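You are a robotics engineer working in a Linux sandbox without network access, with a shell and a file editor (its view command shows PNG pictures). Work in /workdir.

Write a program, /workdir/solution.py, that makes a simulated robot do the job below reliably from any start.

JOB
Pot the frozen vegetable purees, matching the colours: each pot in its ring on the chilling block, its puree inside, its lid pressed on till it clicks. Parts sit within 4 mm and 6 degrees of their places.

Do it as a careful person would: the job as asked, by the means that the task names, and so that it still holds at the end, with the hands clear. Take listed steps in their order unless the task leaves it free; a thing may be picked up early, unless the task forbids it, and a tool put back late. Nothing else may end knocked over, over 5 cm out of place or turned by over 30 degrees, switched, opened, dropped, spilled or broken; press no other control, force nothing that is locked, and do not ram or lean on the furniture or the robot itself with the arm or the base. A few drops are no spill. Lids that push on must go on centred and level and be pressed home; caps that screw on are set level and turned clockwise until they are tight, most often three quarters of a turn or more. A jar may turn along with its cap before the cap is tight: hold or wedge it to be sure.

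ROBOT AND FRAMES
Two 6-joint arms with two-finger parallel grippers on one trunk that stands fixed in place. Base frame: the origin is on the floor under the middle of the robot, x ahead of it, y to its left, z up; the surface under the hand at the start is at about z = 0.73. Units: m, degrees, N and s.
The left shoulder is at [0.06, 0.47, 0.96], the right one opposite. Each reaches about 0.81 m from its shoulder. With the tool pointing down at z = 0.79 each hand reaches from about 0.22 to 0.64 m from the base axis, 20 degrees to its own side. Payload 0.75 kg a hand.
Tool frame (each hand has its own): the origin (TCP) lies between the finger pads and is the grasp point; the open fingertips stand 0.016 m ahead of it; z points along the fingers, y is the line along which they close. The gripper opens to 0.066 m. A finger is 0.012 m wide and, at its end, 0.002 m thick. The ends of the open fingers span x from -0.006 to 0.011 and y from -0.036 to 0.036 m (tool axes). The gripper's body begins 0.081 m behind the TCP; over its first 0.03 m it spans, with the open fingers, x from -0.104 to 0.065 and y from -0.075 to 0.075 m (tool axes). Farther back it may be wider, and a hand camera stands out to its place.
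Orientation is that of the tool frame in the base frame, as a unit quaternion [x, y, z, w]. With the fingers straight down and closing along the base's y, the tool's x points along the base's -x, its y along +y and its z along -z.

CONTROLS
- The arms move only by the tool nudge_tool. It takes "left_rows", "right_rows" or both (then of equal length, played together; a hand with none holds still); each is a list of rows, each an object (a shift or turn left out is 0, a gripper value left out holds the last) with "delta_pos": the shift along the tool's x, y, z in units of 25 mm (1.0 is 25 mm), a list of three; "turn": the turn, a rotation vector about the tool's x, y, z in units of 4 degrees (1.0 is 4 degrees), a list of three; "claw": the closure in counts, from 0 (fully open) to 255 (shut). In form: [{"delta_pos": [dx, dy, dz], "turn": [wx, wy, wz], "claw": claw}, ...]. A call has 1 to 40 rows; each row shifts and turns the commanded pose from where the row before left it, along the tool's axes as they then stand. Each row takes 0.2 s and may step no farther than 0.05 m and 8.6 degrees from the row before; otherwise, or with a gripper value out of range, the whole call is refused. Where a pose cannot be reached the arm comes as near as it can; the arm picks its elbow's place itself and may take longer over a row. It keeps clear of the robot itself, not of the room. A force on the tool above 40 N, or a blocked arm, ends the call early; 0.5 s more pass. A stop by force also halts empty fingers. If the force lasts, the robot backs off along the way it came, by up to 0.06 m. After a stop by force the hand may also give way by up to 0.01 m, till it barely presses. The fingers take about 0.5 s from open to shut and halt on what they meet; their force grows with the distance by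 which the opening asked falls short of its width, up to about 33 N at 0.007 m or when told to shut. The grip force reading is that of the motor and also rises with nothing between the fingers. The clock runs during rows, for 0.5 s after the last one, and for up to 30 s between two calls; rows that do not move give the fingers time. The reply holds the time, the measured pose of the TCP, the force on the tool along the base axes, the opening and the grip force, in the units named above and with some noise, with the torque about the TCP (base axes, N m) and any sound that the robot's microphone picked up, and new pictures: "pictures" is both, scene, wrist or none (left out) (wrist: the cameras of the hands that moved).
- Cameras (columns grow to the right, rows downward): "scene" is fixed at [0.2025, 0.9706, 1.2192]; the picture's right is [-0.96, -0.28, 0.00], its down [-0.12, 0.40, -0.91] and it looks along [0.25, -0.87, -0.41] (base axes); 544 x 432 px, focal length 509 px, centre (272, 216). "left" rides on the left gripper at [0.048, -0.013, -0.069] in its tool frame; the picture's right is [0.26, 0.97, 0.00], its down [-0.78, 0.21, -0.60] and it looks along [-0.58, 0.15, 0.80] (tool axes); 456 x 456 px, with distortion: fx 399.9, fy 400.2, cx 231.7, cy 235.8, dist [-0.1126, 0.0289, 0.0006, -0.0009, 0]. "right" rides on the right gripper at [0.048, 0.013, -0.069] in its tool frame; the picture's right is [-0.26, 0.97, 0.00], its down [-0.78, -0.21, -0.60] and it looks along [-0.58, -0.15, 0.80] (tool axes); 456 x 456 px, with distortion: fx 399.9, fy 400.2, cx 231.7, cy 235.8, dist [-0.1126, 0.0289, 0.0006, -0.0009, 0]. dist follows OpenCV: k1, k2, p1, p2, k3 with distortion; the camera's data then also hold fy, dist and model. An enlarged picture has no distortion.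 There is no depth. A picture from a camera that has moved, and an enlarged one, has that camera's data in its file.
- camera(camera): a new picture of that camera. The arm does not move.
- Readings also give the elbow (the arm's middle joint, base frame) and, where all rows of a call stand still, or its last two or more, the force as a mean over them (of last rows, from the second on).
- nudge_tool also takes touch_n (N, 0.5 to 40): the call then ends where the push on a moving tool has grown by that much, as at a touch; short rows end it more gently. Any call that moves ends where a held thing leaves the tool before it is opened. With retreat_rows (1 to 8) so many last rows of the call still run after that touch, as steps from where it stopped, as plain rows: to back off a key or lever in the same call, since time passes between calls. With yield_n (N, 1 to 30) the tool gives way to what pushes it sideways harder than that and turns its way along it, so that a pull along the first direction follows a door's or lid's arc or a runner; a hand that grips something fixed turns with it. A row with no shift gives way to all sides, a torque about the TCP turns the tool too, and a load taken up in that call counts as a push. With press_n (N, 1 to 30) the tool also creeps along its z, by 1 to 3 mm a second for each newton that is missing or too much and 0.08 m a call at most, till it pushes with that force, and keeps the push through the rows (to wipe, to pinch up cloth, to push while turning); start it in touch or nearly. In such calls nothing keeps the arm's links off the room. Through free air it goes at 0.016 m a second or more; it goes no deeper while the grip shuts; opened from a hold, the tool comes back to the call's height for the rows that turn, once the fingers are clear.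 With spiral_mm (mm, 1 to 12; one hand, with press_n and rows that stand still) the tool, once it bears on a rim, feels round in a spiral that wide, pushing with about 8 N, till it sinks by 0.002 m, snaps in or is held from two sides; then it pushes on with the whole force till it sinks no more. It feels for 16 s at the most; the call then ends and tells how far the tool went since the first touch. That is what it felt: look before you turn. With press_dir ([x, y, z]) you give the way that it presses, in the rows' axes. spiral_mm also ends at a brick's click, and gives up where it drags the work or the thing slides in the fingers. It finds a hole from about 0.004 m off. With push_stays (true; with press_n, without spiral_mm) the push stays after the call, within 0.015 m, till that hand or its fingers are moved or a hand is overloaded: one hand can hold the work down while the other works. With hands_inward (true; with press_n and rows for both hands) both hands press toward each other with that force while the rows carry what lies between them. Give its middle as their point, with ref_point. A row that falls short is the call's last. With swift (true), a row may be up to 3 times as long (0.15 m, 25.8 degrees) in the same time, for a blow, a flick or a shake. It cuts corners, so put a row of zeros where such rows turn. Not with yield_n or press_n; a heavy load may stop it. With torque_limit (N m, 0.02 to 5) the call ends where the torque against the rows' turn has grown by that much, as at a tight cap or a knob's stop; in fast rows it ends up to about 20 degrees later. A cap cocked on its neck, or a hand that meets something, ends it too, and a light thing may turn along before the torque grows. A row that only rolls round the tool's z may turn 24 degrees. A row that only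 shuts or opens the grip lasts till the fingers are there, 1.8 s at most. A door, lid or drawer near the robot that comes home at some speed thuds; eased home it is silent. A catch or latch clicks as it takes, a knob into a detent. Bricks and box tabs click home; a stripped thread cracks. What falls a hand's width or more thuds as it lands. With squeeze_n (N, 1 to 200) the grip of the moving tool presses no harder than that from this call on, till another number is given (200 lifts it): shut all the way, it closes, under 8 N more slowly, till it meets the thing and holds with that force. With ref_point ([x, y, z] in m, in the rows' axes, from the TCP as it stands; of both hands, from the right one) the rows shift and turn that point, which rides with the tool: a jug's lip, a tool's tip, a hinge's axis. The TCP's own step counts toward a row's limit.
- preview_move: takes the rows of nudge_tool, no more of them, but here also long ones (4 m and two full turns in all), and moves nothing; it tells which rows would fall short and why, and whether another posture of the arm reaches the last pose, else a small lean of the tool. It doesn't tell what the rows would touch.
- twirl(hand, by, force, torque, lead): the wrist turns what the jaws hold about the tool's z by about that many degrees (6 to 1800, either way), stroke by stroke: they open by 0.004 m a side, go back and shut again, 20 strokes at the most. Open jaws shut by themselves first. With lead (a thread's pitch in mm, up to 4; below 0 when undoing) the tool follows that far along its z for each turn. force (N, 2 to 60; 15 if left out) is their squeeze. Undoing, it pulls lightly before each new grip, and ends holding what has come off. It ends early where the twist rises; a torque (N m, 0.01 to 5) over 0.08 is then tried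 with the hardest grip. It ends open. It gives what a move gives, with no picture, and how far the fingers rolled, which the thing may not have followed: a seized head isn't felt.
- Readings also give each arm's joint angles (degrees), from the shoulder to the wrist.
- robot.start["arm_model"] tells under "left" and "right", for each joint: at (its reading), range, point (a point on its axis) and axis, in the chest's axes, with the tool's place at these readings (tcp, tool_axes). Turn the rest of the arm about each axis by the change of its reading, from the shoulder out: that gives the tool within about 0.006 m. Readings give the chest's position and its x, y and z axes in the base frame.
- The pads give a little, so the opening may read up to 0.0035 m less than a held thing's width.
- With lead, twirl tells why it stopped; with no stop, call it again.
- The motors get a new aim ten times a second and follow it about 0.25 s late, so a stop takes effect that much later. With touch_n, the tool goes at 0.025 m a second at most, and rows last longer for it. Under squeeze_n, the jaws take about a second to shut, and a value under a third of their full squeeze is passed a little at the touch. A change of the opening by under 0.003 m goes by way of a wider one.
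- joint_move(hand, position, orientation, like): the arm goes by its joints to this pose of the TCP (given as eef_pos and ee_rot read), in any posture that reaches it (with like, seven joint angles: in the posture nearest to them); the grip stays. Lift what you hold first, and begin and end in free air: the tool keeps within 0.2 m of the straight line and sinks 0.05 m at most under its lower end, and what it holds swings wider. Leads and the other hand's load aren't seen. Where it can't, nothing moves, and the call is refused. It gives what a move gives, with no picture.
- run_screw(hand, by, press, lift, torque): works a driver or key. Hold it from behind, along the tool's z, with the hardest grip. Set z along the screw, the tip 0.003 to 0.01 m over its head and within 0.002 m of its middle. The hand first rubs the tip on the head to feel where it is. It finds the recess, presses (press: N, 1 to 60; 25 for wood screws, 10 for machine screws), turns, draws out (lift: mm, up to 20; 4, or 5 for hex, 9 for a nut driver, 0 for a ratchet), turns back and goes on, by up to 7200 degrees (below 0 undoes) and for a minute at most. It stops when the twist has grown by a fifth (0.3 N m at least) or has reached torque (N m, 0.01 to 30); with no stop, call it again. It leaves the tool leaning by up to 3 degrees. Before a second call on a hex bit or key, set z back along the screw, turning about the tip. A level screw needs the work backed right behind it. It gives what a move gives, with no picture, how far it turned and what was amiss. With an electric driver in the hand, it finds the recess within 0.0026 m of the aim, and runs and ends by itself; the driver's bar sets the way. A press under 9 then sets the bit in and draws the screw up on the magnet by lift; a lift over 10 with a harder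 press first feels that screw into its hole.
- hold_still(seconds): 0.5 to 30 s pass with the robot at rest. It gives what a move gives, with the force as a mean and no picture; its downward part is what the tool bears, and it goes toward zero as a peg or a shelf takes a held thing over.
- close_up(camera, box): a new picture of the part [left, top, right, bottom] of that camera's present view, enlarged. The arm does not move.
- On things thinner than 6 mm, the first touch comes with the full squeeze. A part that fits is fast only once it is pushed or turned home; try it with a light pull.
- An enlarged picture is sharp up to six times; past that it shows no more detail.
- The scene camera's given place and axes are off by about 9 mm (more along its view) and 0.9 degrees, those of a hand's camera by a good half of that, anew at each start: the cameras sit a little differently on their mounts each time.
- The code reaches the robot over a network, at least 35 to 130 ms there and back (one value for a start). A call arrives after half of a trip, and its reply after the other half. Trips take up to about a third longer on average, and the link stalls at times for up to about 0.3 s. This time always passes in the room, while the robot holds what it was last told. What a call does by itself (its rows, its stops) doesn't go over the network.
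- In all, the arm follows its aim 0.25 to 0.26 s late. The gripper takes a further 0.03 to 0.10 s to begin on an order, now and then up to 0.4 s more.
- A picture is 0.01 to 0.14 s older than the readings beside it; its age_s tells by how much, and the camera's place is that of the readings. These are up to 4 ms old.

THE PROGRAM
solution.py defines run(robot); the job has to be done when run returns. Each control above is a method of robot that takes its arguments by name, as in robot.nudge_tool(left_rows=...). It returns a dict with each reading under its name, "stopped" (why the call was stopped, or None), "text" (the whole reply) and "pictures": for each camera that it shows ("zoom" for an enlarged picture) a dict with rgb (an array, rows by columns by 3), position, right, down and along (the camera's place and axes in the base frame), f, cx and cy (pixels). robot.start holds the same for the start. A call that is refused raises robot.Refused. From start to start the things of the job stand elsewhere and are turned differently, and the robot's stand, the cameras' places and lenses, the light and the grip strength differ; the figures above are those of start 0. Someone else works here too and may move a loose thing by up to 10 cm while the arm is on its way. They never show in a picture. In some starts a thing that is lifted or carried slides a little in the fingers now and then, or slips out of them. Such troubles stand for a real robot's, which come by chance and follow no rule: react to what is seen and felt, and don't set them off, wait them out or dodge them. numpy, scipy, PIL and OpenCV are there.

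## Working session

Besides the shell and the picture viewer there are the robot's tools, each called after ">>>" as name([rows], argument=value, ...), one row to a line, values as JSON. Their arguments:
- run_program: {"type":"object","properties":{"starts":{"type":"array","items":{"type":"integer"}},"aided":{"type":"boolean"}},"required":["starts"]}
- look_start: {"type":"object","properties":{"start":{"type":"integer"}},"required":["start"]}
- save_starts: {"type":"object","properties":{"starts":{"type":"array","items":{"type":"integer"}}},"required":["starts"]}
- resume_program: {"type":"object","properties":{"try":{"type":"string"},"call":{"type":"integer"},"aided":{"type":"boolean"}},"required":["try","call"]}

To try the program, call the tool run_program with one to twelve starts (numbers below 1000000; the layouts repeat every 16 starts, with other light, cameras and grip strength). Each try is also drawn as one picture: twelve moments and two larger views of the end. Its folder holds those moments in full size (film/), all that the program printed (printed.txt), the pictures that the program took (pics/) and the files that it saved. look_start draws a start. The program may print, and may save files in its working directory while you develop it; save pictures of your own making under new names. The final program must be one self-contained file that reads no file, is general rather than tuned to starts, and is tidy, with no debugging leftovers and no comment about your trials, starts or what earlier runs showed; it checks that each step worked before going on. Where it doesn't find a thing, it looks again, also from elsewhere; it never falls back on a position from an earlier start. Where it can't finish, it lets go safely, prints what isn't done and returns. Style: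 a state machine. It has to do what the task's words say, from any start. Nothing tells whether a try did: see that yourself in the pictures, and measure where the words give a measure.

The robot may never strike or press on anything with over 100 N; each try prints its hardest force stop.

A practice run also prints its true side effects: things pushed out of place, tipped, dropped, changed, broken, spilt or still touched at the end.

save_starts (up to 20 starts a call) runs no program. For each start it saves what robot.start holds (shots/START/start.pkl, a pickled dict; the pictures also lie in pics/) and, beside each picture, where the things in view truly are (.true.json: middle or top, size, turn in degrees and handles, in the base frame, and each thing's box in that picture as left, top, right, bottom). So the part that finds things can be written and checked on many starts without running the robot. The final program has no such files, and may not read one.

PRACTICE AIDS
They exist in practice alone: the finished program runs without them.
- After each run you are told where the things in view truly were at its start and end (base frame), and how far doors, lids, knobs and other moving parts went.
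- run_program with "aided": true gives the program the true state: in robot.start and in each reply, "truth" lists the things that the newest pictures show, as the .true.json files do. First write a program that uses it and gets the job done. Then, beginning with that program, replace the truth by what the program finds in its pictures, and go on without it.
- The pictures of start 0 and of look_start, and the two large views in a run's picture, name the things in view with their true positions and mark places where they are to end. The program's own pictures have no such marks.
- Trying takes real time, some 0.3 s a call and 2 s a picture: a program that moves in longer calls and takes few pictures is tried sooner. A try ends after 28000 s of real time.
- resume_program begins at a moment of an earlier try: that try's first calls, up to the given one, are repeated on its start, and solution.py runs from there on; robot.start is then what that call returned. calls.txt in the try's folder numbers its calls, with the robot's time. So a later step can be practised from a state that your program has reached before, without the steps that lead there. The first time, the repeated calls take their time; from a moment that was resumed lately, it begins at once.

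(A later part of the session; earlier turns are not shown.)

```bash
cd /workdir; cat src/c_scene.py
```

```text
# ---------------------------------------------------------------- the parts

@dataclass(eq=False)
class Part:
    shape: Shape
    middle: np.ndarray
    axis: np.ndarray = field(default_factory=UP.copy)
    colour: str = ""

    @property
    def name(self):
        return f"{self.colour} {self.shape.name}"

    @property
    def foot(self):
        return self.middle - self.axis * self.shape.height / 2

    @property
    def top(self):
        return self.middle + self.axis * self.shape.height / 2

    @property
    def tilt(self):
        return angle_between(self.axis, UP)

    @property
    def face(self):
        """The middle of its upper end or, the more it lies on its side, its own middle."""
        return self.middle + self.axis * self.axis[2] * self.shape.height / 2

    def shifted(self, shift):
        return replace(self, middle=self.middle + shift)

    def tipped(self, axis):
        """The part with another axis and its face where it is."""
        return replace(self, axis=axis, middle=self.face - axis * axis[2] * self.shape.height / 2)

    def turned(self, axis):
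        """The part with another axis and its foot where it is."""
        return replace(self, axis=axis, middle=self.foot + axis * self.shape.height / 2)

    def settled(self):
        """The part standing level, unless it leans as much as a board's edge would make it."""
        level = UP * np.sign(self.axis[2])
        least = 0.75 * np.arcsin((BOARD_Z - TABLE_Z) / (2 * self.shape.radius))
        return self.tipped(level) if angle_between(self.axis, level) < least else self

    def points(self, local):
        return local @ swing(UP, self.axis).T + self.foot

    def body(self, margin=0.0):
        radius = self.shape.radius + margin
        return self.points(np.vstack([circle(radius, -margin, 24), circle(radius, self.shape.height + margin, 24)]))

    def moved(self, pose):
        """The part as a frame with this pose carries it."""
        return replace(self, middle=pose[0] + pose[1] @ self.middle, axis=pose[1] @ self.axis)

    def relative_to(self, pose):
        return self.moved((-pose[1].T @ pose[0], pose[1].T))


def joined(pieces):
    return tuple(np.vstack(part) for part in zip(*pieces))


def shape_curves(shape, eye):
    """A shape's outline, its marks and the edges of its cavity, as seen from a place in its own frame."""
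    distance, azimuth = np.hypot(eye[0], eye[1]), np.arctan2(eye[1], eye[0])
    corners = np.array([(0.0, 0.0), *shape.profile, (0.0, shape.profile[-1][1])])
    normals = np.diff(corners, axis=0)[:, ::-1] * [1, -1]

    def facing(points, radius):
        """Which of the shape's surfaces face the eye, at the azimuth of each point."""
        out = points[:, :2] @ eye[:2] / radius
        return (out[:, None] - corners[:-1, 0]) * normals[:, 0] + (eye[2] - corners[:-1, 1]) * normals[:, 1] > 0

    def arc(radius, height, keep):
        points, tangents = round_curve(radius, height)
        kept = keep(points)
        return points[kept], tangents[kept]

    pieces = [arc(radius, height, lambda points: np.diff(facing(points, radius))[:, k])
              for k, (radius, height) in enumerate(shape.profile)]
    if distance > shape.radius:
        low, high = (f(height for radius, height in shape.profile if radius == shape.radius) for f in (min, max))
        steepness = distance / np.linalg.norm(eye)
        for sign in (1, -1):
            side = about_z(azimuth + sign * np.arccos(shape.radius / distance))[:, 0] * shape.radius
            pieces.append(polyline([side + UP * low, side + UP * high], 0.002 / steepness))
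    curves = {"outline": joined(pieces)}
    if shape.marks and eye[2] > shape.height + 0.2 * distance:
        curves["mark"] = joined(round_curve(*mark, 0.002 * len(shape.marks)) for mark in shape.marks)
        if shape is PUREE:  # the edge of its top stands out only against its near side
            curves["mark"] = arc(*shape.marks[0], lambda points: points[:, :2] @ eye[:2] > shape.radius ** 2)
    if shape.cavity:
        radius, mouth, floor = shape.cavity
        if (eye[2] - mouth) * np.sign(mouth - floor) > 0.2 * distance:
            share = (mouth - floor) / (eye[2] - floor)
            curves["mark"] = round_curve(radius, mouth)
            curves["floor"] = arc(radius, floor, lambda points: np.linalg.norm(
                (points + share * (eye - points))[:, :2], axis=1) < radius - 0.0015)
    return {name: curve for name, curve in curves.items() if len(curve[0]) > 12}


@dataclass
class Sighting:
    part: Part
    fit: Fit
    costs: np.ndarray = None  # how badly each of COLOURS suits it

    @property
    def quality(self):
        """How convincingly the shape shows in the picture, from 0 to 1."""
        support, seen = self.fit.support, self.fit.seen
        return float(np.mean([support[name] for name in support if seen[name] > 0.3] or [0.0])
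                     * min(1.0, 0.4 + seen["outline"]))


FINE_REACHES = (0.002, 0.0015, 0.001, 0.001, 0.0007)


def fit_part(view, guess, shift_spread, tilt_spread):
    """The part near `guess` that best explains a picture."""
    frame = swing(UP, guess.axis)

    def part_at(values):
        return frame @ rotation([values[3], values[4], 0.0]), guess.middle + values[:3]

    def placement(_, values):
        turn, middle = part_at(values)
        return view.axes.T @ turn, view.axes.T @ (middle - turn[:, 2] * guess.shape.height / 2 - view.eye)

    scale = view.lens.matrix[0, 0] / np.linalg.norm(guess.face - view.eye)
    spread = np.diag(np.array([shift_spread] * 3 + [tilt_spread] * 2) ** 2)
    fit = fit_edges([view], lambda _, turn, shift: shape_curves(guess.shape, -turn.T @ shift), placement,
                    np.zeros(5), spread, [max(2, round(reach * scale)) for reach in FINE_REACHES])
    turn, middle = part_at(fit.values)
    return Sighting(replace(guess, middle=middle, axis=turn[:, 2]), fit)


def tint(colours):
    """Hue in degrees and saturation of the more vivid of these pixels; glare and shade count little."""
    chroma = colours.max(1) - colours.min(1)
    vividness = chroma / (colours.max(1) + 25)
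    mean = colours[vividness >= np.quantile(vividness, 0.6)].mean(0)
    hue, saturation, _ = cv2.cvtColor(mean.astype(np.float32)[None, None], cv2.COLOR_RGB2HSV)[0, 0]
    return float(hue), float(saturation)


def colour_costs(colours):
    """How badly each of COLOURS suits these pixels."""
    hue, saturation = tint(colours)
    costs = []
    for colour in COLOURS:
        if colour == "white":
            warmth = np.cos((hue - 40) * DEG) > 0.7
            costs.append((max(saturation - 0.2 * warmth, 0) / 0.12) ** 2)
        else:
            miss = (hue - HUES[colour] + 180) % 360 - 180
            width, least = (30, 0.3) if colour in ("green", "purple") else (9, 0.55)
            costs.append((miss / width) ** 2 + (max(least - saturation, 0) / 0.15) ** 2)
    return np.minimum(costs, 25)


def skin(view, part):
    """Colours of the pixels that show the part."""
    shape = part.shape
    radii = shape.radius * np.array([0.8, 0.94] if shape is POT else [0.3, 0.6, 0.8, 0.9])
    return view.colours(part.points(np.vstack([circle(radius, shape.height * (1 + part.axis[2]) / 2, 36) for radius in radii])))


class Plan:
    """A picture redrawn as a level plane seen from above, for finding circles and parts."""
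    PIXEL = 0.001

    def __init__(self, view, height, middle=None, reach=None):
        if middle is None:
            drop = view.eye[2] - height
            middle, reach = view.eye + view.axes[:, 2] * drop / max(-view.axes[2, 2], 0.5), min(0.04 + 0.75 * drop, 0.3)
        self.eye, self.height, self.corner = view.eye, height, middle[:2] - reach
        count = int(2 * reach / self.PIXEL)
        pixels = view.pixels(self.places(np.moveaxis(np.indices((count, count)), 0, -1)))
        self.shown = cv2.erode(view.shows(pixels).astype(np.float32), np.ones((5, 5)))
        image = cv2.GaussianBlur(sample(view.channels, pixels), (0, 0), 0.8)
        along_x, along_y = (cv2.Sobel(image, cv2.CV_32F, *order, scale=0.125) for order in ((0, 1), (1, 0)))
        weight = self.shown / ((along_x ** 2 + along_y ** 2).sum(2) + (1.5 * view.grain) ** 2)
        self.field = ((along_x + 1j * along_y) ** 2).sum(2) * weight  # each edge's normal, at twice its angle

    def places(self, cells):
        flat = self.corner + cells * self.PIXEL
        return np.concatenate([flat, np.full(flat.shape[:-1] + (1,), self.height)], axis=-1)

    def cells(self, points):
        rays = points - self.eye
        return (self.eye[:2] + rays[..., :2] * (self.height - self.eye[2]) / rays[..., 2:] - self.corner) / self.PIXEL

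    def circles(self, radius, width=0.001):
        """For each cell, how well edges follow a circle around it, from -1 to 1."""
        half = int((radius + 3 * width) / self.PIXEL)
        x, y = (np.indices((2 * half + 1,) * 2) - half) * self.PIXEL
        ring = np.exp(-0.5 * ((np.hypot(x, y) - radius) / width) ** 2).astype(np.float32)
        ring /= ring.sum()
        double = 2 * np.arctan2(y, x)
        match = sum(cv2.filter2D(part, -1, ring * wave(double).astype(np.float32), borderType=cv2.BORDER_CONSTANT)
                    for part, wave in ((self.field.real, np.cos), (self.field.imag, np.sin)))
        return match / np.maximum(cv2.filter2D(self.shown, -1, ring, borderType=cv2.BORDER_CONSTANT), 0.7)

    def peaks(self, score, least, apart):
        """The places where a score is highest, each with that score, best first."""
        crest = cv2.dilate(score, np.ones((2 * int(apart / self.PIXEL) + 1,) * 2))
        cells = np.argwhere((score >= crest) & (score > least))
        return sorted(zip(self.places(cells), score[tuple(cells.T)]), key=lambda peak: -peak[1])

    def slide(self, part, within):
        """The part slid to where its curves follow edges best, and how many points' worth of them do."""
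        frame = swing(UP, part.axis)
        points, tangents = (piece @ frame.T for piece in joined(shape_curves(part.shape, (self.eye - part.foot) @ frame).values()))
        cells = self.cells(part.foot + points)
        along = unit(self.cells(part.foot + points + 1e-5 * tangents) - cells + 1e-12) @ [1, -1j]
        span = int(within / self.PIXEL)
        shifts = np.argwhere(np.hypot(*np.indices((2 * span + 1,) * 2) - span) <= span) - span
        rows, columns = np.clip(cells.round().astype(int) + shifts[:, None], 0, len(self.field) - 1).transpose(2, 0, 1)
        score = -(self.field[rows, columns] @ along ** 2).real - 0.2 * len(points)
        return score.max(), part.shifted(np.r_[shifts[score.argmax()] * self.PIXEL, 0])


def tippings(part):
    """The part leaning in every direction, in steps that move its far end by about 5 mm."""
    fan = [circle(np.sin(tilt), np.cos(tilt), int(2 * np.pi * tilt * part.shape.height / 0.005) + 2)
           for tilt in (11 * DEG, 18 * DEG)]
    return [part.tipped(axis) for axis in np.vstack(fan) @ swing(UP, part.axis).T]


def best_fit(view, starts, tilt_spread):
    return max((fit_part(view, part, 0.006, tilt_spread) for part in starts), key=lambda sighting: sighting.fit.evidence)


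def find_part(view, guess, within, margin=None, least=0.5, retries=6):
    """The best sighting of a part whose face is within some distance of the guess's, if there is a fair one.

    The part keeps the guess's axis, unless a margin is given and another axis wins by that much evidence.
    """
    plan = Plan(view, guess.face[2], guess.face, within + 2.6 * guess.shape.radius)
    slid = plan.slide(guess, within)[1]
    best = best_fit(view, [slid], 0.5 * DEG)
    if best.quality < 0.8 and retries:  # it may have caught on the wrong side of a thin wall
        best = best_fit(view, [slid, *(slid.shifted(shift) for shift in circle(0.0025, count=retries))], 0.5 * DEG)
    if margin is not None:
        ranked = sorted((plan.slide(part, within) for part in tippings(guess)), key=lambda item: -item[0])
        tipped = best_fit(view, [best.part, ranked[0][1], ranked[1][1]], 6 * DEG)
        if tipped.fit.evidence > best.fit.evidence + margin:
            best = tipped
    return best if best.quality > least else None


def circle_support(view, place, radius):
    """The share of its length that shows, of the clearest level circle within 5 mm of a place."""
    plan = Plan(view, place[2], place, radius + 0.017)
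    middles = [peak for peak, _ in plan.peaks(plan.circles(radius), 0.3, 0.002) if flat_distance(peak, place) < 0.005]
    fits = [fit_edges([view], lambda *_: {"circle": round_curve(radius, 0.0)},
                      lambda _, values: (view.axes.T, view.axes.T @ (values - view.eye)),
                      middle, np.eye(3) * 0.002 ** 2, (4, 3, 2, 2)) for middle in middles]
    note("  disc", [round(float(fit.support["circle"]), 2) for fit in fits])
    return max((fit.support["circle"] for fit in fits), default=0.0)


def spot_parts(view, ground_z, possible):
    """Everything in a picture that looks like a part standing or leaning at a `possible` place."""
    plan = Plan(view, ground_z + 0.03)
    scales = {shape: (view.eye[2] - plan.height) / (view.eye[2] - ground_z - shape.height) for shape in SHAPES}
    faces = [peak for shape in SHAPES for peak in plan.peaks(plan.circles(shape.radius * scales[shape], 0.0012), 0.65, 0.015)]
    sightings = []
    for place, _ in sorted(faces, key=lambda peak: -peak[1]):
        guesses = [Part(shape, view.eye + (place - view.eye) / scales[shape] - UP * shape.height / 2, up * UP)
                   for shape, up in ((POT, 1), (PUREE, 1), (LID, 1), (LID, -1))]
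        if not possible(guesses[0].middle) or any(flat_distance(s.part.middle, guesses[1].middle) < 0.03 for s in sightings):
            continue
        found = [find_part(view, guess, 0.011, margin=3, least=0.55, retries=0) for guess in guesses]
        found = [s for s in found if s and s.fit.evidence > 30 and abs(s.part.body()[:, 2].min() - ground_z) < 0.014]
        for sighting in found:
            colours = skin(view, sighting.part)
            if len(colours) > 30:
                sightings.append(replace(sighting, costs=colour_costs(colours)))
    return sightings


def one_each(sightings):
    """Merges the sightings of each thing into the one that shows best, with the colour that all speak for."""
    groups = []
    for sighting in sorted(sightings, key=lambda s: -s.fit.evidence):
        group = next((g for g in groups if flat_distance(g[0].part.middle, sighting.part.middle) < 0.035), None)
        if group:
            group.append(sighting)
        else:
            groups.append([sighting])
    return [replace(group[0], costs=np.mean([s.costs for s in group if s.part.shape is group[0].part.shape], axis=0))
            for group in groups]


# ---------------------------------------------------------------- the block

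def on_block(block, points):
    return points @ about_z(block[2]).T + [block[0], block[1], BLOCK_Z]


def spot_block(view):
    """A rough (x, y, yaw) of the block in this picture, and how well its six rings show."""
    plan = Plan(view, BLOCK_Z)
    rings = cv2.dilate(plan.circles(RING_OUTER, 0.0015) + plan.circles(RING_INNER, 0.0015), np.ones((5, 5)))[::2, ::2]
    padded, count = np.pad(rings, 50), len(rings)
    best = (-np.inf, None)
    for yaw in np.arange(0, 180, 1.5) * DEG:
        cells = 50 + np.round(RING_CENTRES @ about_z(yaw).T / (2 * plan.PIXEL)).astype(int)
        total = sum(padded[i:i + count, j:j + count] for i, j, _ in cells) / 12
        if total.max() > best[0]:
            best = total.max(), np.r_[plan.places(2 * np.array(np.unravel_index(total.argmax(), total.shape)))[:2], yaw]
    return best[1], best[0]


def fit_block(view, expected, spread, reaches, start=None):
    """Fits the error of the hand's reading and the block's place, as Calibration orders them."""
    rings = [(points + centre, tangents) for centre in RING_CENTRES
             for points, tangents in (round_curve(RING_OUTER, 0.0, 0.0055), round_curve(RING_INNER, 0.0, 0.0055))]
    curves = {"rings": joined(rings)}

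    def placement(_, values):
        position, tool = view.reading[0] + values[:3], rotation(values[3:6]) @ view.reading[1]
        eye, axes = position + tool @ view.mount[0], tool @ view.mount[1]
        return axes.T @ about_z(values[8]), axes.T @ (on_block(values[6:], np.zeros(3)) - eye)

    return fit_edges([view], lambda *_: curves, placement, expected, spread, reaches, start)
```

```bash
cd /workdir; cat src/d_hand.py src/e_bench.py
```

```text
# ---------------------------------------------------------------- one arm

class Trouble(Exception):
    """A step did not work out; the job looks at the scene again before it goes on."""


def reading_of(reply, side):
    return np.array(reply[f"{side}_eef_pos"], float), Rotation.from_quat(reply[f"{side}_ee_rot"]).as_matrix()


def camera_pose(picture):
    axes = np.column_stack([picture["right"], picture["down"], picture["along"]])
    return np.array(picture["position"], float), Rotation.from_matrix(axes).as_matrix()


def claw_for(opening):
    return int(np.clip(round(255 * (1 - opening / FULL_OPENING)), 0, 255))


class Hand:
    """One arm with its gripper and camera. Poses going in and out are true poses.

    Friction lets each joint rest anywhere in a band around its command. The hand keeps track of the
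    command and of both ends of each band, and leads every joint by the end it is moving toward.
    """
    ROW_SHIFT, ROW_TURN = 0.045, 8.0 * DEG
    LEARNING = np.array([0.2, 0.6, 0.4, 0.0, 0.0, 0.0])
    SHOULDER_STOP = 69.8 * DEG
    DRAW_IN = np.array([0.0, -1.0, 2.1, 0.0, -1.1, 0.0])  # eases the shoulder off its stop, keeping the hand's height
    TAKE_UP = np.array([0.6, 0.35, 0.0, 0.15, 0.15, 0.0]) * DEG  # the most friction that one inch takes up
    COMPLIANCE = np.array([0.3, 0.3, 0.33, 0.5, 0.35, 0.5])  # degrees a joint gives for each N m
    STUCK_BELOW = np.array([0.025, 0.025, 0.04, 0.2, 0.1, 0.3]) * DEG

    def __init__(self, robot, side, calibration):
        self.robot, self.side, self.calibration = robot, side, calibration
        self.outward = 1.0 if side == "left" else -1.0
        self.reply = robot.start
        picture = robot.start["pictures"][side]
        self.lens = Lens(picture)
        (position, tool), (eye, axes) = self.reading, camera_pose(picture)
        self.mount = self.given_mount = tool.T @ (eye - position), tool.T @ axes
        self.command = self.reading
        self.adrift = False  # the command is known only roughly, as after a stop
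        self.band_shift = np.zeros((2, 6))
        self.clicks = 0      # heard during its moves

    @property
    def reading(self):
        return reading_of(self.reply, self.side)

    @property
    def pose(self):
        return self.calibration.true_pose(self.side, self.reading)

    @property
    def joints(self):
        return inverse(self.side, self.reading)

    @property
    def opening(self):
        return float(self.reply[f"{self.side}_opening"])

    def joints_for(self, pose, rounds=3):
        return inverse(self.side, self.calibration.reading_for(self.side, pose, rounds))

    def miss(self, pose, point=FINGER_CORNER):
        """How far a point that rides with the tool is from where this pose would put it."""
        position, tool = self.pose
        return position + tool @ point - pose[0] - pose[1] @ point

    def band(self, q):
        """Joint angle minus command, for joints that are rising (first row) and falling (second row)."""
        reach = flat_distance(forward(self.side, q)[0], SHOULDERS[self.side])
        return np.array([[-0.28, 0.9 * reach, 0.0, -0.25, -0.1, -0.4],
                         [0.28, 3.3 * reach, 1.1, 0.25, 0.3, 0.4]]) * DEG + self.band_shift

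    def picture(self):
        """A new picture, with the hand's reading and opening."""
        return self.robot.camera(camera=self.side)["pictures"][self.side]["rgb"], self.reading, self.opening

    def view(self, picture):
        rgb, reading, opening = picture
        return View(rgb, self.lens, self.mount, self.side, reading, self.calibration.true_pose(self.side, reading), opening)

    def look(self):
        return self.view(self.picture())

    def nudge(self, rows, **options):
        self.reply = self.robot.nudge_tool(**{f"{self.side}_rows": rows}, **options)
        self.clicks += "snap" in str(self.reply.get("heard"))
        if self.reply["stopped"]:
            self.command, self.adrift = self.reading, True
            raise Trouble(self.reply["stopped"])

    def send(self, rows):
        for first in range(0, len(rows), 40):
            self.nudge(rows[first:first + 40])

    def rows_through(self, commands):
        rows = []
        for q in commands:
            position, tool = forward(self.side, q)
            shift, turn = position - self.command[0], rotation_vector(self.command[1].T @ tool)
            count = int(max(np.linalg.norm(shift) / self.ROW_SHIFT, np.linalg.norm(turn) / self.ROW_TURN)) + 1
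            for k in range(count):
                axes = self.command[1] @ rotation(turn * k / count)
                rows.append({"delta_pos": (axes.T @ shift / count / 0.025).tolist(),
                             "turn": (turn / count / (4 * DEG)).tolist()})
            self.command = position, tool
        return rows

    def follow(self, path, opening=None, learn=True):
        """Takes the joints through a list of angles, leading each by its friction."""
        reached, command = self.joints, inverse(self.side, self.command)
        heading, run = np.zeros(6), np.zeros(6)
        commands = []
        for q in path:
            q = q + max(q[1] - self.SHOULDER_STOP, 0) * self.DRAW_IN
            moves = np.abs(q - reached) > self.STUCK_BELOW
            now = np.where(moves, np.sign(q - reached), heading)
            run = np.where(now == heading, run, 0) + moves * np.abs(q - reached)
            heading, reached = now, np.where(moves, q, reached)
            rising, falling = self.band(q)
            command = np.where(moves, q - np.where(heading > 0, rising, falling), command)
            commands.append(command)
        rows = self.rows_through(commands) + [{}]
        if opening is not None:
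            rows[0]["claw"] = claw_for(opening)
        self.send(rows)
        if learn:
            q = self.joints
            lag, band = q - command, self.band(q)
            for end, direction in enumerate((1, -1)):
                slid = (heading == direction) & (run > 0.5 * DEG)
                self.band_shift[end] += self.LEARNING * slid * np.clip(lag - band[end], -DEG, DEG)

    def swing_path(self, goal, bow):
        """Joint angles that swing the hand about the shoulder, drawn in by `bow` on the way and never dipping."""
        def spread_out(q):
            _, points, (tcp, _) = chain(self.side, q)
            wrist = points[3] - SHOULDERS[self.side]
            return np.array([q[0], np.hypot(wrist[0], wrist[1]), wrist[2], q[3], q[1] + q[2] + q[4], q[5], tcp[2]])

        def gather(t):
            waist, out, up, roll, pitch, turn, tcp_z = a + (b - a) * t
            out = max(out - 2 * bow * np.sqrt(max(t * (1 - t), 0)), min(out, 0.2))
            for _ in range(2):
                shoulder, elbow = arm_angles(out, up)
                q = np.array([waist, shoulder, elbow, roll, max(pitch - shoulder - elbow, least_pitch), turn])
                up += tcp_z - forward(self.side, q)[0][2]
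            return q

        a, b, least_pitch = spread_out(self.joints), spread_out(goal), min(self.joints[4], goal[4])
        count = int(np.max(np.abs(b - a) / [3.5 * DEG, 0.03, 0.03, 6 * DEG, 5 * DEG, 6 * DEG, 0.03]) + bow / 0.02) + 3
        return [gather(t) for t in eased(count)]

    def travel(self, pose, opening=None):
        """A long move through free air that keeps the hand and its load off the instruction card and the wall."""
        def room(q):
            pose = forward(self.side, q)
            hull = hull_at(pose)
            return min(card_distance(hull).min(), card_distance(pose[0]) - 0.035, wall_distance(hull).min() + 0.015)

        if self.adrift:
            self.jump(raised(self.pose, 0.01))
        goal = self.joints_for(pose)
        enough = min(0.03, room(self.joints), room(goal)) - 0.003
        paths = [self.swing_path(goal, bow) for bow in (0.0, 0.03, 0.06, 0.09, 0.12)]
        self.follow(max(paths, key=lambda path: min(enough, *map(room, path))), opening)
        if np.linalg.norm(self.miss(pose)) > 0.02:
            raise Trouble("the arm fell short")

    def glide(self, pose, step=0.015, opening=None, learn=True):
        """A straight move, by about `step` a row."""
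        start, end = self.reading, self.calibration.reading_for(self.side, pose)
        shift, turn = end[0] - start[0], rotation_vector(end[1] @ start[1].T)
        count = int(max(np.linalg.norm(shift) / step, np.linalg.norm(turn) / (4 * DEG))) + 2
        path = [inverse(self.side, (start[0] + t * shift, rotation(t * turn) @ start[1])) for t in eased(count)]
        self.follow(path, opening, learn)

    def inch(self, miss):
        """Takes back a small miss with the joints that unsettle the arm least; it can sink, but not rise."""
        q, command = self.joints, inverse(self.side, self.command)
        sinks = miss[2] > 0.002
        share = np.array([1.0, sinks, 0.0, 0.5, 1.5, 0.0])
        turn = -0.8 * share * (np.linalg.pinv(jacobian(self.side, q)[:2 + sinks] * share, 0.03) @ miss[:2 + sinks])
        way, size = np.sign(turn) * (np.abs(turn) > self.STUCK_BELOW / 2), np.abs(turn)
        wanted = way * (q + turn - np.where(way > 0, *self.band(q)) - command)
        self.send(self.rows_through([command + way * np.clip(wanted, 0.6 * size, size + self.TAKE_UP)]) + [{}])

    def line_up(self, pose, tolerance, point=FINGER_CORNER, leeway=0.0035):
        """Brings a point that rides with the tool over its place, and within `leeway` of its height."""
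        for step in range(20):
            miss = self.miss(pose, point)
            if np.linalg.norm(miss[:2]) < tolerance * (1 + max(step - 7, 0) / 12) and abs(miss[2]) < leeway:
                note("  steps", step)
                return
            if miss[2] < -leeway or miss[2] > 0.012 or np.linalg.norm(miss[:2]) > 0.006 or step % 8 == 7:
                self.glide(raised(pose, leeway), 0.012)
            else:
                self.inch(miss)
        raise Trouble("the hand would not line up")

    def lower(self, pose, point=FINGER_CORNER, tries=4, step=0.014):
        """Goes gently down to a pose that something may keep it from; returns how far above it the hand stays."""
        if self.miss(pose, point)[2] > 0.016:
            self.glide(raised(pose, 0.002), 0.008, learn=False)
        for _ in range(tries):
            miss = self.miss(pose, point)
            if miss[2] < 0.0025 and np.linalg.norm(miss[:2]) < 0.0035:
                break
            self.inch(np.r_[miss[:2], min(miss[2], step)])
        return self.miss(pose, point)[2]

    def push(self, forces):
        """Presses down with one force after another until something clicks, and backs off. True if it clicked.

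        The soft arm would slide along what it presses, so it goes in and out along the line on which it gives.
        """
        levers = jacobian(self.side, self.joints)[:3]
        back, clicks = unit(levers @ (self.COMPLIANCE * levers[2])) @ self.pose[1], self.clicks
        for force in forces:
            if self.clicks == clicks:
                self.nudge([{}] * 15, press_n=force, press_dir=(-back).tolist())
                note("pushed", force, self.clicks - clicks, self.reply[f"{self.side}_force"], self.joints / DEG)
        self.nudge([{"delta_pos": (0.35 * back).tolist()}] * 8)
        self.command, self.adrift = self.reading, True
        return self.clicks > clicks

    def ease_off(self):
        """Stops leaning on whatever the hand touches."""
        q = self.joints
        self.send(self.rows_through([q - self.band(q).mean(axis=0)]) + [{}])

    def jump(self, pose):
        """A move by the robot's own joint motion, after which the command is known exactly."""
        reading = self.calibration.reading_for(self.side, pose)
        q = inverse(self.side, reading) / DEG
        like = [-self.outward * q[0], q[1], 0.0, q[2], -self.outward * q[3], q[4], -self.outward * q[5]]
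        self.reply = self.robot.joint_move(hand=self.side, position=reading[0].tolist(), like=[float(a) for a in like],
                                           orientation=Rotation.from_matrix(reading[1]).as_quat().tolist())
        self.command, self.adrift = reading, False
        self.band_shift[:] = 0

    def set_fingers(self, opening):
        self.send([{"claw": claw_for(opening)}, {}])

    def grips(self, shape):
        return abs(self.opening - (2 * shape.radius - 0.0015)) < 0.005


def eased(count):
    """Shares of a move done after each of `count` rows, with a gentle start and end."""
    t = np.arange(1, count + 1) / count
    return t - 0.7 * np.sin(2 * np.pi * t) / (2 * np.pi)


# ---------------------------------------------------------------- what is known of the table

def name_of(shape, colour):
    return f"{colour} {shape.name}"


class Bench:
    """The block with its coloured rings, the parts seated on it, and the loose parts."""

    def __init__(self, calibration):
        self.calibration = calibration
        self.rings = {}      # colour: centre in the block's axes
        self.seated = {}     # name: part in the block's axes
        self.loose = {}      # name: part
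        self.last_seen = {}  # name: place

    @property
    def block_pose(self):
        x, y, yaw = self.calibration.block
        return np.array([x, y, 0.0]), about_z(yaw)

    def block_distance(self, points):
        position, axes = self.block_pose
        return box_distance((points - position) @ axes, 0.0, BLOCK_HALF)

    def parts(self):
        return [*self.loose.values(), *(part.moved(self.block_pose) for part in self.seated.values())]

    def goal(self, shape, colour, foot_z):
        """A part over its ring or, if that holds its pot already, over the pot."""
        pot = self.seated.get(name_of(POT, colour))
        x, y, _ = pot.middle if pot else self.rings[colour]
        z = foot_z + (np.clip(pot.foot[2] - POT.seat_z, -0.002, 0.002) if pot else 0.0)
        return Part(shape, np.array([x, y, z + shape.height / 2]), colour=colour).moved(self.block_pose)

    def off_centre(self, part):
        """How far, in a level plane, a part is from the middle of its ring."""
        return (part.middle - on_block(self.calibration.block, self.rings[part.colour])) * [1, 1, 0]

    def note(self, part):
        self.loose[part.name] = part.settled()
        self.last_seen[part.name] = part.middle

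    def seat(self, part):
        self.loose.pop(part.name, None)
        self.seated[part.name] = part.relative_to(self.block_pose)
        self.last_seen[part.name] = part.middle

    def track_block(self, view, start=None, least=0.6):
        """Refines the calibration by the rings in a picture. False if they are not where they should be."""
        bare = view.without(part.body(0.002) for part in self.parts())
        expected, spread = self.calibration.expect(view.side, view.reading)
        if start is None:
            fit = fit_block(bare, expected, spread, (8, 5, 3, 2, 2))
        else:
            fit = fit_block(bare, expected, spread, (12, 10, 8, 5, 3, 2, 2), np.r_[expected[:6], start])
        if fit.seen["rings"] < 0.06:
            return start is None
        surprise = (fit.values - expected) @ np.linalg.solve(spread, fit.values - expected)
        note("  block", fit.seen["rings"], fit.support["rings"], surprise, (fit.values - expected)[6:] * 1000)
        if fit.support["rings"] < least or surprise > 150:
            return False
        self.calibration.absorb(view.side, view.reading, fit.values, fit.spread)
        view.set_pose(self.calibration.true_pose(view.side, view.reading))
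        return True

    def find_block(self, view, anew, least=0.6):
        """Looks for the block anywhere in a picture. False if it does not show well."""
        guess, score = spot_block(view)
        if score < least:
            return False
        yaw = self.calibration.block[2]
        guess[2] = yaw + (guess[2] - yaw + np.pi / 2) % np.pi - np.pi / 2
        known = self.calibration.state.copy(), self.calibration.spread.copy()
        if anew:
            self.calibration.release_block(guess)
        found = self.track_block(view, guess, 0.75 if anew else 0.6)
        if not found:
            self.calibration.state, self.calibration.spread = known
        return found

    def read_rings(self, views):
        band = circle((RING_OUTER + RING_INNER) / 2)
        costs = []
        for centre in RING_CENTRES:
            samples = [view.colours(on_block(self.calibration.block, centre + band)) for view in views]
            costs.append(np.mean([colour_costs(colours) for colours in samples if len(colours) > 20], axis=0))
        self.rings = {COLOURS[colour]: RING_CENTRES[ring] for ring, colour in zip(*linear_sum_assignment(costs))}

    def on_table(self, place):
        return self.block_distance(place) > 0 and card_distance(np.r_[place[:2], TABLE_Z]) > -0.01

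    def update(self, views):
        """Notes the loose parts that these pictures show, and returns their names."""
        things = one_each([s for view in views for s in spot_parts(view, (TABLE_Z + BOARD_Z) / 2, self.on_table)])
        seen = []
        for shape in SHAPES:
            mine = [s for s in things if s.part.shape is shape]
            colours = [colour for colour in COLOURS if name_of(shape, colour) not in self.seated]
            costs = np.array([[self.doubt(s, colour) for colour in colours] for s in mine]).reshape(len(mine), len(colours))
            for row, column in zip(*linear_sum_assignment(np.minimum(costs, 12))):
                if costs[row, column] < 12:
                    part = replace(mine[row].part, colour=colours[column])
                    self.note(part)
                    seen.append(part.name)
        return seen

    def refind(self, view, guess, within):
        """Notes a loose part afresh if it shows near the guess, in its colour."""
        sighting = find_part(view, guess, within, margin=3, least=0.62)
        if sighting is None:
            return False
        colours = skin(view, sighting.part)
        if len(colours) < 30 or colour_costs(colours)[COLOURS.index(guess.colour)] > 6:
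            return False
        self.note(sighting.part)
        return True

    def doubt(self, sighting, colour):
        """How much speaks against a sighting being the part of this colour."""
        known = self.loose.get(name_of(sighting.part.shape, colour))
        elsewhere = known is not None and flat_distance(known.middle, sighting.part.middle) > 0.025
        return sighting.costs[COLOURS.index(colour)] + (8 + 8 * elsewhere) * max(0.9 - sighting.quality, 0) + 6 * elsewhere

    def measure_pot(self, view, colour):
        """Notes afresh where an open pot stands in its ring. False if it does not show there."""
        known = self.goal(POT, colour, POT.seat_z)
        sighting = find_part(view, replace(known, shape=FILLED_POT), 0.005, least=0.7)
        if sighting is not None:
            note("  pot", (sighting.part.middle - known.middle) * 1000, sighting.quality)
            self.seat(replace(sighting.part, shape=POT))
        return sighting is not None

    def confirm(self, view, shape, colour):
        """The part as a slanting view shows it in its seat, or None if it does not sit there."""
        is_open = shape is not POT and self.measure_pot(view, colour)
        seat = self.goal(shape, colour, shape.seat_z)
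        if is_open or shape is PUREE:
            return seat if is_open and shape is PUREE and circle_support(view, seat.top, PUREE.marks[0][0]) > 0.68 else None
        sighting = find_part(view, seat, 0.008, margin=8)
        if sighting is None:
            return None
        part = sighting.part
        note("confirm", part.name, (part.middle - seat.middle) * 1000, part.tilt / DEG, sighting.quality)
        if part.tilt > 6 * DEG or abs(part.middle[2] - seat.middle[2]) > 0.005:
            return None
        if shape is LID:  # its height is better known than measured
            ray = part.top - view.eye
            part = part.shifted(ray * (CLOSED_Z - part.top[2]) / ray[2])
        note("  off", self.off_centre(part) * 1000)
        return part if np.linalg.norm(self.off_centre(part)) < 0.004 else None
```

```bash
cd /workdir; cat src/f_plan.py
```

```text
# ---------------------------------------------------------------- choosing poses

LEANS = np.r_[10:38:4, 38:52:2] * DEG
TURNS = np.outer((1, -1), np.r_[4:20:4, 22:180:10]).ravel() * DEG  # of a hand's heading from its arm's


def headings(hand, place):
    return bearing(hand.side, place) + TURNS


def hold_at(part, lean, height):
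    """A part in the axes of a tool that leans so and has the corner of its fingertips at a height on the part."""
    tool = leaning(0.0, lean)
    return replace(part, middle=FINGER_CORNER + tool.T @ [0.0015, 0, part.shape.height / 2 - height], axis=tool.T @ UP)


def hand_pose(hold, part, heading):
    """The pose of a hand with this heading at which what it holds coincides with `part`."""
    level = leaning(heading, 0.0)
    tool = swing(UP, part.axis) @ swing(level @ hold.axis, UP) @ level
    return part.middle - tool @ hold.middle, tool


def strain(q):
    """How awkward a posture is: near 0 if it is comfortable, infinite if the arm cannot take it."""
    waist, shoulder, elbow, roll, pitch, turn = np.abs(q[0]) / DEG, *(q[1:3] / DEG), *(np.abs(q[3:]) / DEG)
    if not (waist < 110 and -60 < shoulder < 70.8 and 26 < elbow < 165 and roll < 160 and 9 < pitch < 115 and turn < 168):
        return np.inf
    excess = np.array([(shoulder - 63) / 4, (55 - elbow) / 15, (elbow - 140) / 20, (28 - pitch) / 10,
                       (roll - 80) / 50, (turn - 155) / 12])
    return float(np.sum(np.maximum(excess, 0) ** 2))


@dataclass
class Move:
    """One hand's carrying of a part to its seat or, for want of reach, to a spot on the table."""
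    cost: float
    hand: Hand = None
    hold: Part = None
    heading: float = 0.0
    goal: Part = None
    to_seat: bool = True


class Planner:
    """Rates the hands' poses by posture and by the room around them, apart from the named parts.

    Poses like the shunned ones, at which something has gone wrong, cost extra.
    """

    def __init__(self, bench, ignoring=(), shunned=()):
        self.bench, self.shunned = bench, shunned
        self.others = [part for part in bench.parts() if part.name not in ignoring]
        self.columns = np.array([[*part.middle[:2], part.shape.radius + 0.004 + np.sin(part.tilt) * part.shape.height / 2,
                                  max(part.body()[:, 2].max(), ground_under(part.middle) + part.shape.height)]
                                 for part in self.others]).reshape(-1, 4)
        self.tables = {}

    def crowding(self, pose):
        points, room = hull_at(pose), HAND_HULL[:, 3]
        x, y, z = points.T
        at_x, at_y, radius, top = self.columns.T[:, :, None]
        gaps = np.vstack([z - TABLE_Z, card_distance(points), wall_distance(points), np.maximum(x - PLATFORM_X, z - PLATFORM_Z),
                          np.maximum(self.bench.block_distance(points) - 0.002, z - BLOCK_Z),
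                          np.maximum(np.hypot(x - at_x, y - at_y) - radius, z - top)])
        boards = np.array([np.maximum(box_distance(points, *board) - 0.004, z - BOARD_Z) for board in BOARDS])
        slack, board_slack = (((g - room) / (0.001 + 0.5 * room)).min(axis=1) for g in (gaps, boards))
        return np.inf if slack.min() < -1 else 3 * (np.exp(-slack).sum() + np.exp(-np.maximum(board_slack, -0.7)).sum())

    def height_error(self, part):
        """How much higher a loose part must truly stand than it was measured, to rest on the table or a board."""
        if self.bench.block_distance(part.middle) < part.shape.radius:
            return 0.0
        lowest = part.body()[:, 2].min()
        return (BOARD_Z if part.tilt < 1e-3 and lowest > (TABLE_Z + BOARD_Z) / 2 else TABLE_Z) - lowest

    def rate(self, hand, pose, height_error=0.0):
        """The cost of a pose, and its joint angles."""
        q = inverse(hand.side, pose)
        if q[2] < ELBOW_BEND + 1e-3:
            return np.inf, q
        cost = self.crowding(raised(pose, height_error))
        if cost < np.inf:
            q = hand.joints_for(pose, rounds=1)
            cost += sum(2.0 for position, tool in self.shunned
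                        if np.linalg.norm(position - pose[0]) < 0.08 and np.trace(tool.T @ pose[1]) > 2.85)
        return cost + strain(q), q

    def easiest(self, hand, poses, near):
        """Of some poses, each with a cost of its own, the best for an arm that comes from joint angles `near`."""
        rated = [(self.rate(hand, pose), own, k) for k, (pose, own) in enumerate(poses)]
        return min((cost + own + 0.5 * np.abs(q - near).sum(), k) for (cost, q), own, k in rated)

    def easiest_pose(self, hand, poses, near):
        cost, k = self.easiest(hand, poses, near)
        return cost, poses[k][0]

    def best_heading(self, hand, hold, part):
        options = headings(hand, part.middle)
        cost, k = self.easiest(hand, [(hand_pose(hold, part, heading), 0.0) for heading in options], hand.joints)
        return cost, options[k]

    def viewpoint(self, hand, target, eye_z, near=None, laden=False):
        """Cost and pose of a look at a place, past what the hand holds, slanting enough to show how a part leans."""
        poses = []
        for lean, heading in product((42, 34, 26), headings(hand, target)):
            tool = leaning(heading, lean * DEG)
            ray = tool @ hand.mount[1] @ ([0.33 * hand.outward, -0.38, 1.0] if laden else [0.0, -0.2, 1.0])
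            poses.append(((target + ray * (eye_z - target[2]) / ray[2] - tool @ hand.mount[0], tool), (42 - lean) / 6))
        return self.easiest_pose(hand, poses, hand.joints if near is None else near)

    def pressing(self, hand, lid):
        """Cost and pose of the fingertips on the middle of a lid."""
        poses = [(hand_pose(hold_at(lid, lean, LID.height), lid, heading), ((lean - 26 * DEG) / (14 * DEG)) ** 2)
                 for lean, heading in product(LEANS[::2], headings(hand, lid.middle))]
        return self.easiest_pose(hand, poses, hand.joints)

    def table(self, hand, part):
        """Cost and last joint angle of holding a part where it is, by lean and heading."""
        if (hand, part) not in self.tables:
            dip = LID_DIP if part.shape is LID and self.bench.block_distance(part.middle) < 0 else 0.0
            holds, error = [hold_at(part, lean + dip, part.shape.grip_height) for lean in LEANS], self.height_error(part)
            rated = [[self.rate(hand, hand_pose(hold, part, heading), error) for heading in headings(hand, part.middle)]
                     for hold in holds]
            self.tables[hand, part] = np.array([[(cost, q[5]) for cost, q in row] for row in rated]).transpose(2, 0, 1)
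        return self.tables[hand, part]

    def leg(self, hand, part, goal):
        """The best way for one hand to carry a part to a goal."""
        (pick, pick_turn), (place, place_turn) = self.table(hand, part), self.table(hand, goal)
        pick = pick + 0.3 * (pick_turn * hand.outward > 0) + 0.5 * ((LEANS[:, None] - 26 * DEG) / (14 * DEG)) ** 2
        total = pick[:, :, None] + place[:, None, :] + 0.08 * (pick_turn[:, :, None] - place_turn[:, None, :]) ** 2
        lean, heading, _ = np.unravel_index(total.argmin(), total.shape)
        return Move(total.min(), hand, hold_at(part, LEANS[lean], part.shape.grip_height), headings(hand, part.middle)[heading], goal)

    def free_spots(self, part):
        """The part as it would stand at the roomiest flat places between the arms."""
        spots = []
        for x, y in product(np.arange(0.27, 0.66, 0.015), np.arange(-0.30, 0.301, 0.015)):
            place = np.array([x, y, TABLE_Z])
            to_boards = min(box_distance(place, *board) for board in BOARDS)
            to_parts = min((flat_distance(place, other.middle) - other.shape.radius for other in self.others), default=1.0)
            room = min(abs(to_boards) - 0.004, self.bench.block_distance(place), card_distance(place), to_parts - 0.005)
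            if room > part.shape.radius + 0.016:
                place[2] = ground_under(place) + part.shape.height / 2
                spots.append((min(room, 0.075) - 0.1 * abs(y) - 0.03 * x, replace(part, middle=place, axis=UP)))
        chosen = []
        for _, spot in sorted(spots, key=lambda item: -item[0]):
            if len(chosen) < 10 and all(flat_distance(spot.middle, other.middle) > 0.055 for other in chosen):
                chosen.append(spot)
        return chosen

    def sketch(self, hands, part, seat):
        """A first idea of which hand takes a part, and how."""
        direct = min((self.leg(hand, part, seat) for hand in hands), key=lambda move: move.cost)
        return direct if direct.cost < 6 else min((self.leg(hand, part, part) for hand in hands), key=lambda move: move.cost)

    def plan(self, hand, hands, part, seat):
        """The first move, by one hand, of the best way to seat a part; its cost is infinite if there is none."""
        best = self.leg(hand, part, seat)
        to_beat = best.cost
        for spot in self.free_spots(part) if to_beat > 6 else ():
            first = self.leg(hand, part, spot)
            if 4 + first.cost < to_beat:
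                total = 4 + first.cost + min(self.leg(second, spot, seat).cost for second in hands)
                if total < to_beat:
                    best, to_beat = replace(first, to_seat=False), total
        return best

    def spot_for(self, hand, hold, hands, seat):
        """Where a hand can best set down what it holds, for a new grasp; None if it reaches no free spot."""
        best, to_beat = None, np.inf
        for spot in self.free_spots(hold):
            cost = self.best_heading(hand, hold, spot)[0]
            if cost < to_beat:
                cost += min(100, *(self.leg(second, spot, seat).cost for second in hands))
                if cost < to_beat:
                    best, to_beat = spot, cost
        return best
```

```bash
cd /workdir; awk -F'[][]' '$2>=395 && $2<=475' runs/023_start51/notes.txt | cut -c1-200; cat dev/r_track.py
```

```text
[398]   block 0.15 0.98 0.08 [ 0.048 -0.173 -0.564]
[398] confirm red lid [0.408 0.379 0.437] 0.15 0.73
[398]   off [1. 1. 0.]
[400]   hover [0.2 0.  2.3] 0.84
[401]   steps 1
[402]   down [ 0.  -1.3 -0.2] [ 34.9  56.1  55.1  11.5  43.3 160.5]
[404]   hold [-0.6 -0.2  1. ] 0.46 0.83
[404]   centre [1.6 0.7 0. ]
[405]   centre [1.4 1.  0. ]
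[406]   centre [-0.043 -0.291  0.   ]
[410]   block 0.15 1.00 0.23 [ 0.026 -0.074  0.517]
[410] confirm red lid [-0.8 -1.1  0.3] 0.01 0.81
[410]   off [-0.236 -0.526  0.   ]
[412] plan green lid [ 0.611 -0.394  0.748] [-0.5 -2.5  5.2] tilt 0.00 right 3.08 lean 26.00 39.81 True
[414]   hover [0.5 0.2 1.1] 0.85
[415]   steps 1
[417]   down [1.7 0.4 0.8] [  1.3  44.1  86.5  33.8  31.4 117.6]
[420]   hold [-0.228  0.041  0.989] 0.21 0.93
[422]   hold [-0.263 -0.441  0.48 ] 0.15 0.84
[422]   block 0.12 0.98 0.51 [ 0.012 -0.402 -0.166]
[424]   hold [-0.013  0.064 -0.023] 0.10 0.85
[424]   block 0.12 1.00 0.20 [-0.009  0.051  0.2  ]
[429]   steps 5
[429] lined [ 0.1 -0.8 -1.5] [ 39.3  59.8  46.8  19.   41.4 151.1]
[431] lower [-0.5 -0.2  1.7] [-6.4, -5.7, 2.4]
[435] lower [ 0.004 -0.498  0.629] [-8.6, -8.1, 3.8]
[440]   block 0.22 0.98 0.07 [-0.022 -0.066 -0.221]
[440] confirm green lid [ 1.3  3.6 -1.8] 0.20 0.77
[440]   off [1.2 2.8 0. ]
[442]   steps 1
[443]   touch [-0.6 -0.6  2.4]
[444] pushed 17 0 [-2.1, -3.5, 17.6] [ 40.5  60.2  48.9  17.1  34.4 155.9]
[445] pushed 27 0 [-2.0, -4.0, 29.2] [ 40.6  59.6  51.4  19.5  29.5 153.6]
[446] !!! green lid, press: it did not click
[450]   block 0.21 0.99 0.05 [ 0.106 -0.012  0.742]
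[450] confirm green lid [-1.2  1.4 -1.7] 0.35 0.77
[450]   off [-1.4  0.6  0. ]
[452]   block 0.22 1.00 0.20 [ 0.03   0.075 -0.184]
[452] confirm green lid [-1.1  1.4 -1.8] 0.33 0.81
[452]   off [-1.3  0.5  0. ]
[455]   steps 2
[456]   touch [-0.3  0.   2.3]
[457] pushed 17 0 [1.1, -0.4, 17.5] [ 39.9  59.9  50.2  21.7  33.1 148.7]
[458] pushed 27 0 [-3.4, -5.3, 31.5] [ 39.8  59.3  52.6  24.3  29.4 146.1]
[459] !!! green lid, press: it did not click
[463]   block 0.23 0.98 0.08 [0.023 0.218 0.266]
[463] confirm green lid [-1.3  1.5 -1.9] 0.36 0.80
[463]   off [-1.5  0.6  0. ]
[465]   block 0.22 1.00 0.09 [ 0.01  -0.011  0.398]
[465] confirm green lid [-1.3  1.4 -1.7] 0.31 0.77
[465]   off [-1.5  0.6  0. ]
[468]   steps 1
[470]   touch [-0.1  1.9  3.4]
[471] pushed 17 0 [1.1, 1.8, 17.3] [  45.4   59.    52.   -11.9   30.6 -157.7]
[472] pushed 27 0 [-5.9, -6.2, 30.8] [  45.4   58.3   54.4  -13.7   27.  -155.6]
[473] !!! green lid, press: it did not click
"""r_track.py RUN colour from to : true lid/pot during some calls"""
from replay import *
from scipy.spatial.transform import Rotation as Rt
run,c,a,b=sys.argv[1],sys.argv[2],int(sys.argv[3]),int(sys.argv[4])
log=load_log(f'/workdir/runs/{run}/log.pkl');np.set_printoptions(precision=1,formatter={'float':lambda x:'%6.1f'%x})
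for i in range(a,b+1):
    n,k,r=log[i];T={t['name']:t for t in r.get('truth',[])};s='left' if 'left_rows' in k else 'right'
    f=lambda t:'%s t%2d'%(np.array(t['centre'])*1000,t['tilt']) if t else '-'
    print(i,n[:6],*[f(T.get(tname(c+' '+x))) for x in (sys.argv[5:] or ('lid','pot'))],*((np.array(r[s+'_eef_pos'])*1000,r[s+'_opening'],np.array(r[s+'_force'],float)) if s+'_eef_pos' in r else ()))
```

```bash
cd /workdir; ls runs/023_start51; sed -n 405,450p runs/023_start51/calls.txt | cut -c1-200; python3 dev/r_end.py 023_start48 023_start49 023_start50 023_start51 023_start52 023_start53 023_start54 023_start55 023_start60 023_start61 023_start62 023_start63
```

```text
calls.txt
film
film.png
log.pkl
notes.txt
pics
printed.txt
solution.py
405 725.8 s nudge_tool
406 726.8 s nudge_tool
407 728.0 s nudge_tool
408 730.2 s nudge_tool
409 733.6 s nudge_tool
410 733.8 s camera
411 738.1 s nudge_tool
412 738.2 s camera
413 742.5 s nudge_tool
414 742.6 s camera
415 744.3 s nudge_tool
416 745.9 s nudge_tool
417 746.9 s nudge_tool
418 748.6 s nudge_tool
419 750.7 s nudge_tool
420 750.8 s camera
421 755.1 s nudge_tool
422 755.2 s camera
423 756.8 s nudge_tool
424 756.9 s camera
425 758.0 s nudge_tool
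426 759.0 s nudge_tool
427 760.0 s nudge_tool
428 761.1 s nudge_tool
429 762.1 s nudge_tool
430 763.1 s nudge_tool
431 764.1 s nudge_tool
432 765.2 s nudge_tool
433 766.2 s nudge_tool
434 767.2 s nudge_tool
435 768.2 s nudge_tool
436 769.2 s nudge_tool
437 770.5 s nudge_tool
438 772.5 s nudge_tool
439 774.2 s nudge_tool
440 774.3 s camera
441 776.3 s nudge_tool
442 777.7 s nudge_tool
443 778.7 s nudge_tool
444 782.4 s nudge_tool
445 786.0 s nudge_tool
446 788.2 s nudge_tool
447 790.1 s nudge_tool
448 791.0 s joint_move
449 794.1 s nudge_tool
450 794.2 s camera
023_start48 block [0.53, 0.0, 0.74] [0.53, 0.0, 0.74] -90.0 -90.0 90.3
   pot [ 0.3  0.9  0.9  0.3  1.1  2.2] puree [ 2.3  2.8  1.3  1.1  1.5  2.1]
023_start49 block [0.53, 0.0, 0.74] [0.53, 0.0, 0.74] -90.0 -90.0 -89.7
   pot [ 1.3  1.0  0.3  0.7  0.9  0.7] puree [ 0.7  3.7  1.1 414.2  1.3  2.0]
023_start50 block [0.555, 0.015, 0.74] [0.555, 0.015, 0.74] -88.0 -88.0 -88.2
   pot [ 1.0  0.5  1.7  1.9  0.5  0.8] puree [ 1.5  2.0  0.7  3.3  1.2  2.6]
023_start51 block [0.524, 0.006, 0.74] [0.525, 0.006, 0.74] -81.0 -82.0 -81.8
   pot [ 1.1  1.3  0.4  1.8  0.7  0.4] puree [ 2.6  1.9  3.4  4.0  1.9  1.6]
023_start52 block [0.546, -0.009, 0.74] [0.547, -0.009, 0.74] -96.0 -96.0 83.6
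   pot [ 0.8  0.6  0.7  0.7  0.6  0.8] puree [ 1.0  2.5  1.5  0.7  2.5  2.6]
023_start53 block [0.553, 0.009, 0.74] [0.553, 0.009, 0.74] -97.0 -97.0 82.2
   pot [ 0.8  1.2  1.3  1.3  1.2  0.8] puree [ 0.8  1.2  2.0  1.3  2.0  0.8]
023_start54 block [0.48, -0.002, 0.74] [0.48, -0.002, 0.74] 0.0 0.0 0.3
   pot [ 0.3  0.1  0.3  1.3  0.9  1.3] puree [ 1.3  3.2  0.3  2.7  0.1  1.1]
023_start55 block [0.507, 0.008, 0.74] [0.507, 0.008, 0.74] -94.0 -94.0 86.0
   pot [ 1.3  1.0  1.7  1.4  2.3  1.3] puree [ 3.0  2.8  1.4  2.3  1.0  2.0]
023_start60 block [0.546, 0.018, 0.74] [0.547, 0.018, 0.74] -94.0 -94.0 85.9
   pot [ 0.3  1.5  2.8  0.3  0.1  0.7] puree [ 2.5  2.2  2.3  1.4  1.4  2.0]
023_start61 block [0.46, -0.024, 0.74] [0.461, -0.024, 0.74] 11.0 11.0 10.9
   pot [ 0.8  0.3  0.6  1.0  1.1  1.1] puree [ 3.4  1.1  1.9  3.2  2.5  1.6]
023_start62 block [0.535, 0.005, 0.74] [0.535, 0.005, 0.74] -92.0 -92.0 87.8
   pot [ 0.7  0.5  1.2  1.0  0.5  1.9] puree [ 2.8  1.9  2.0  2.2  1.9  1.3]
023_start63 block [0.393, -0.019, 0.74] [0.393, -0.019, 0.74] 176.0 176.0 -4.0
   pot [ 0.3  1.1  0.8  0.3  1.5  0.3] puree [ 3.0  0.9  0.8  1.4  2.3  2.9]
[ 0.9  7.6] [ 2.8 414.2] 3 72
```

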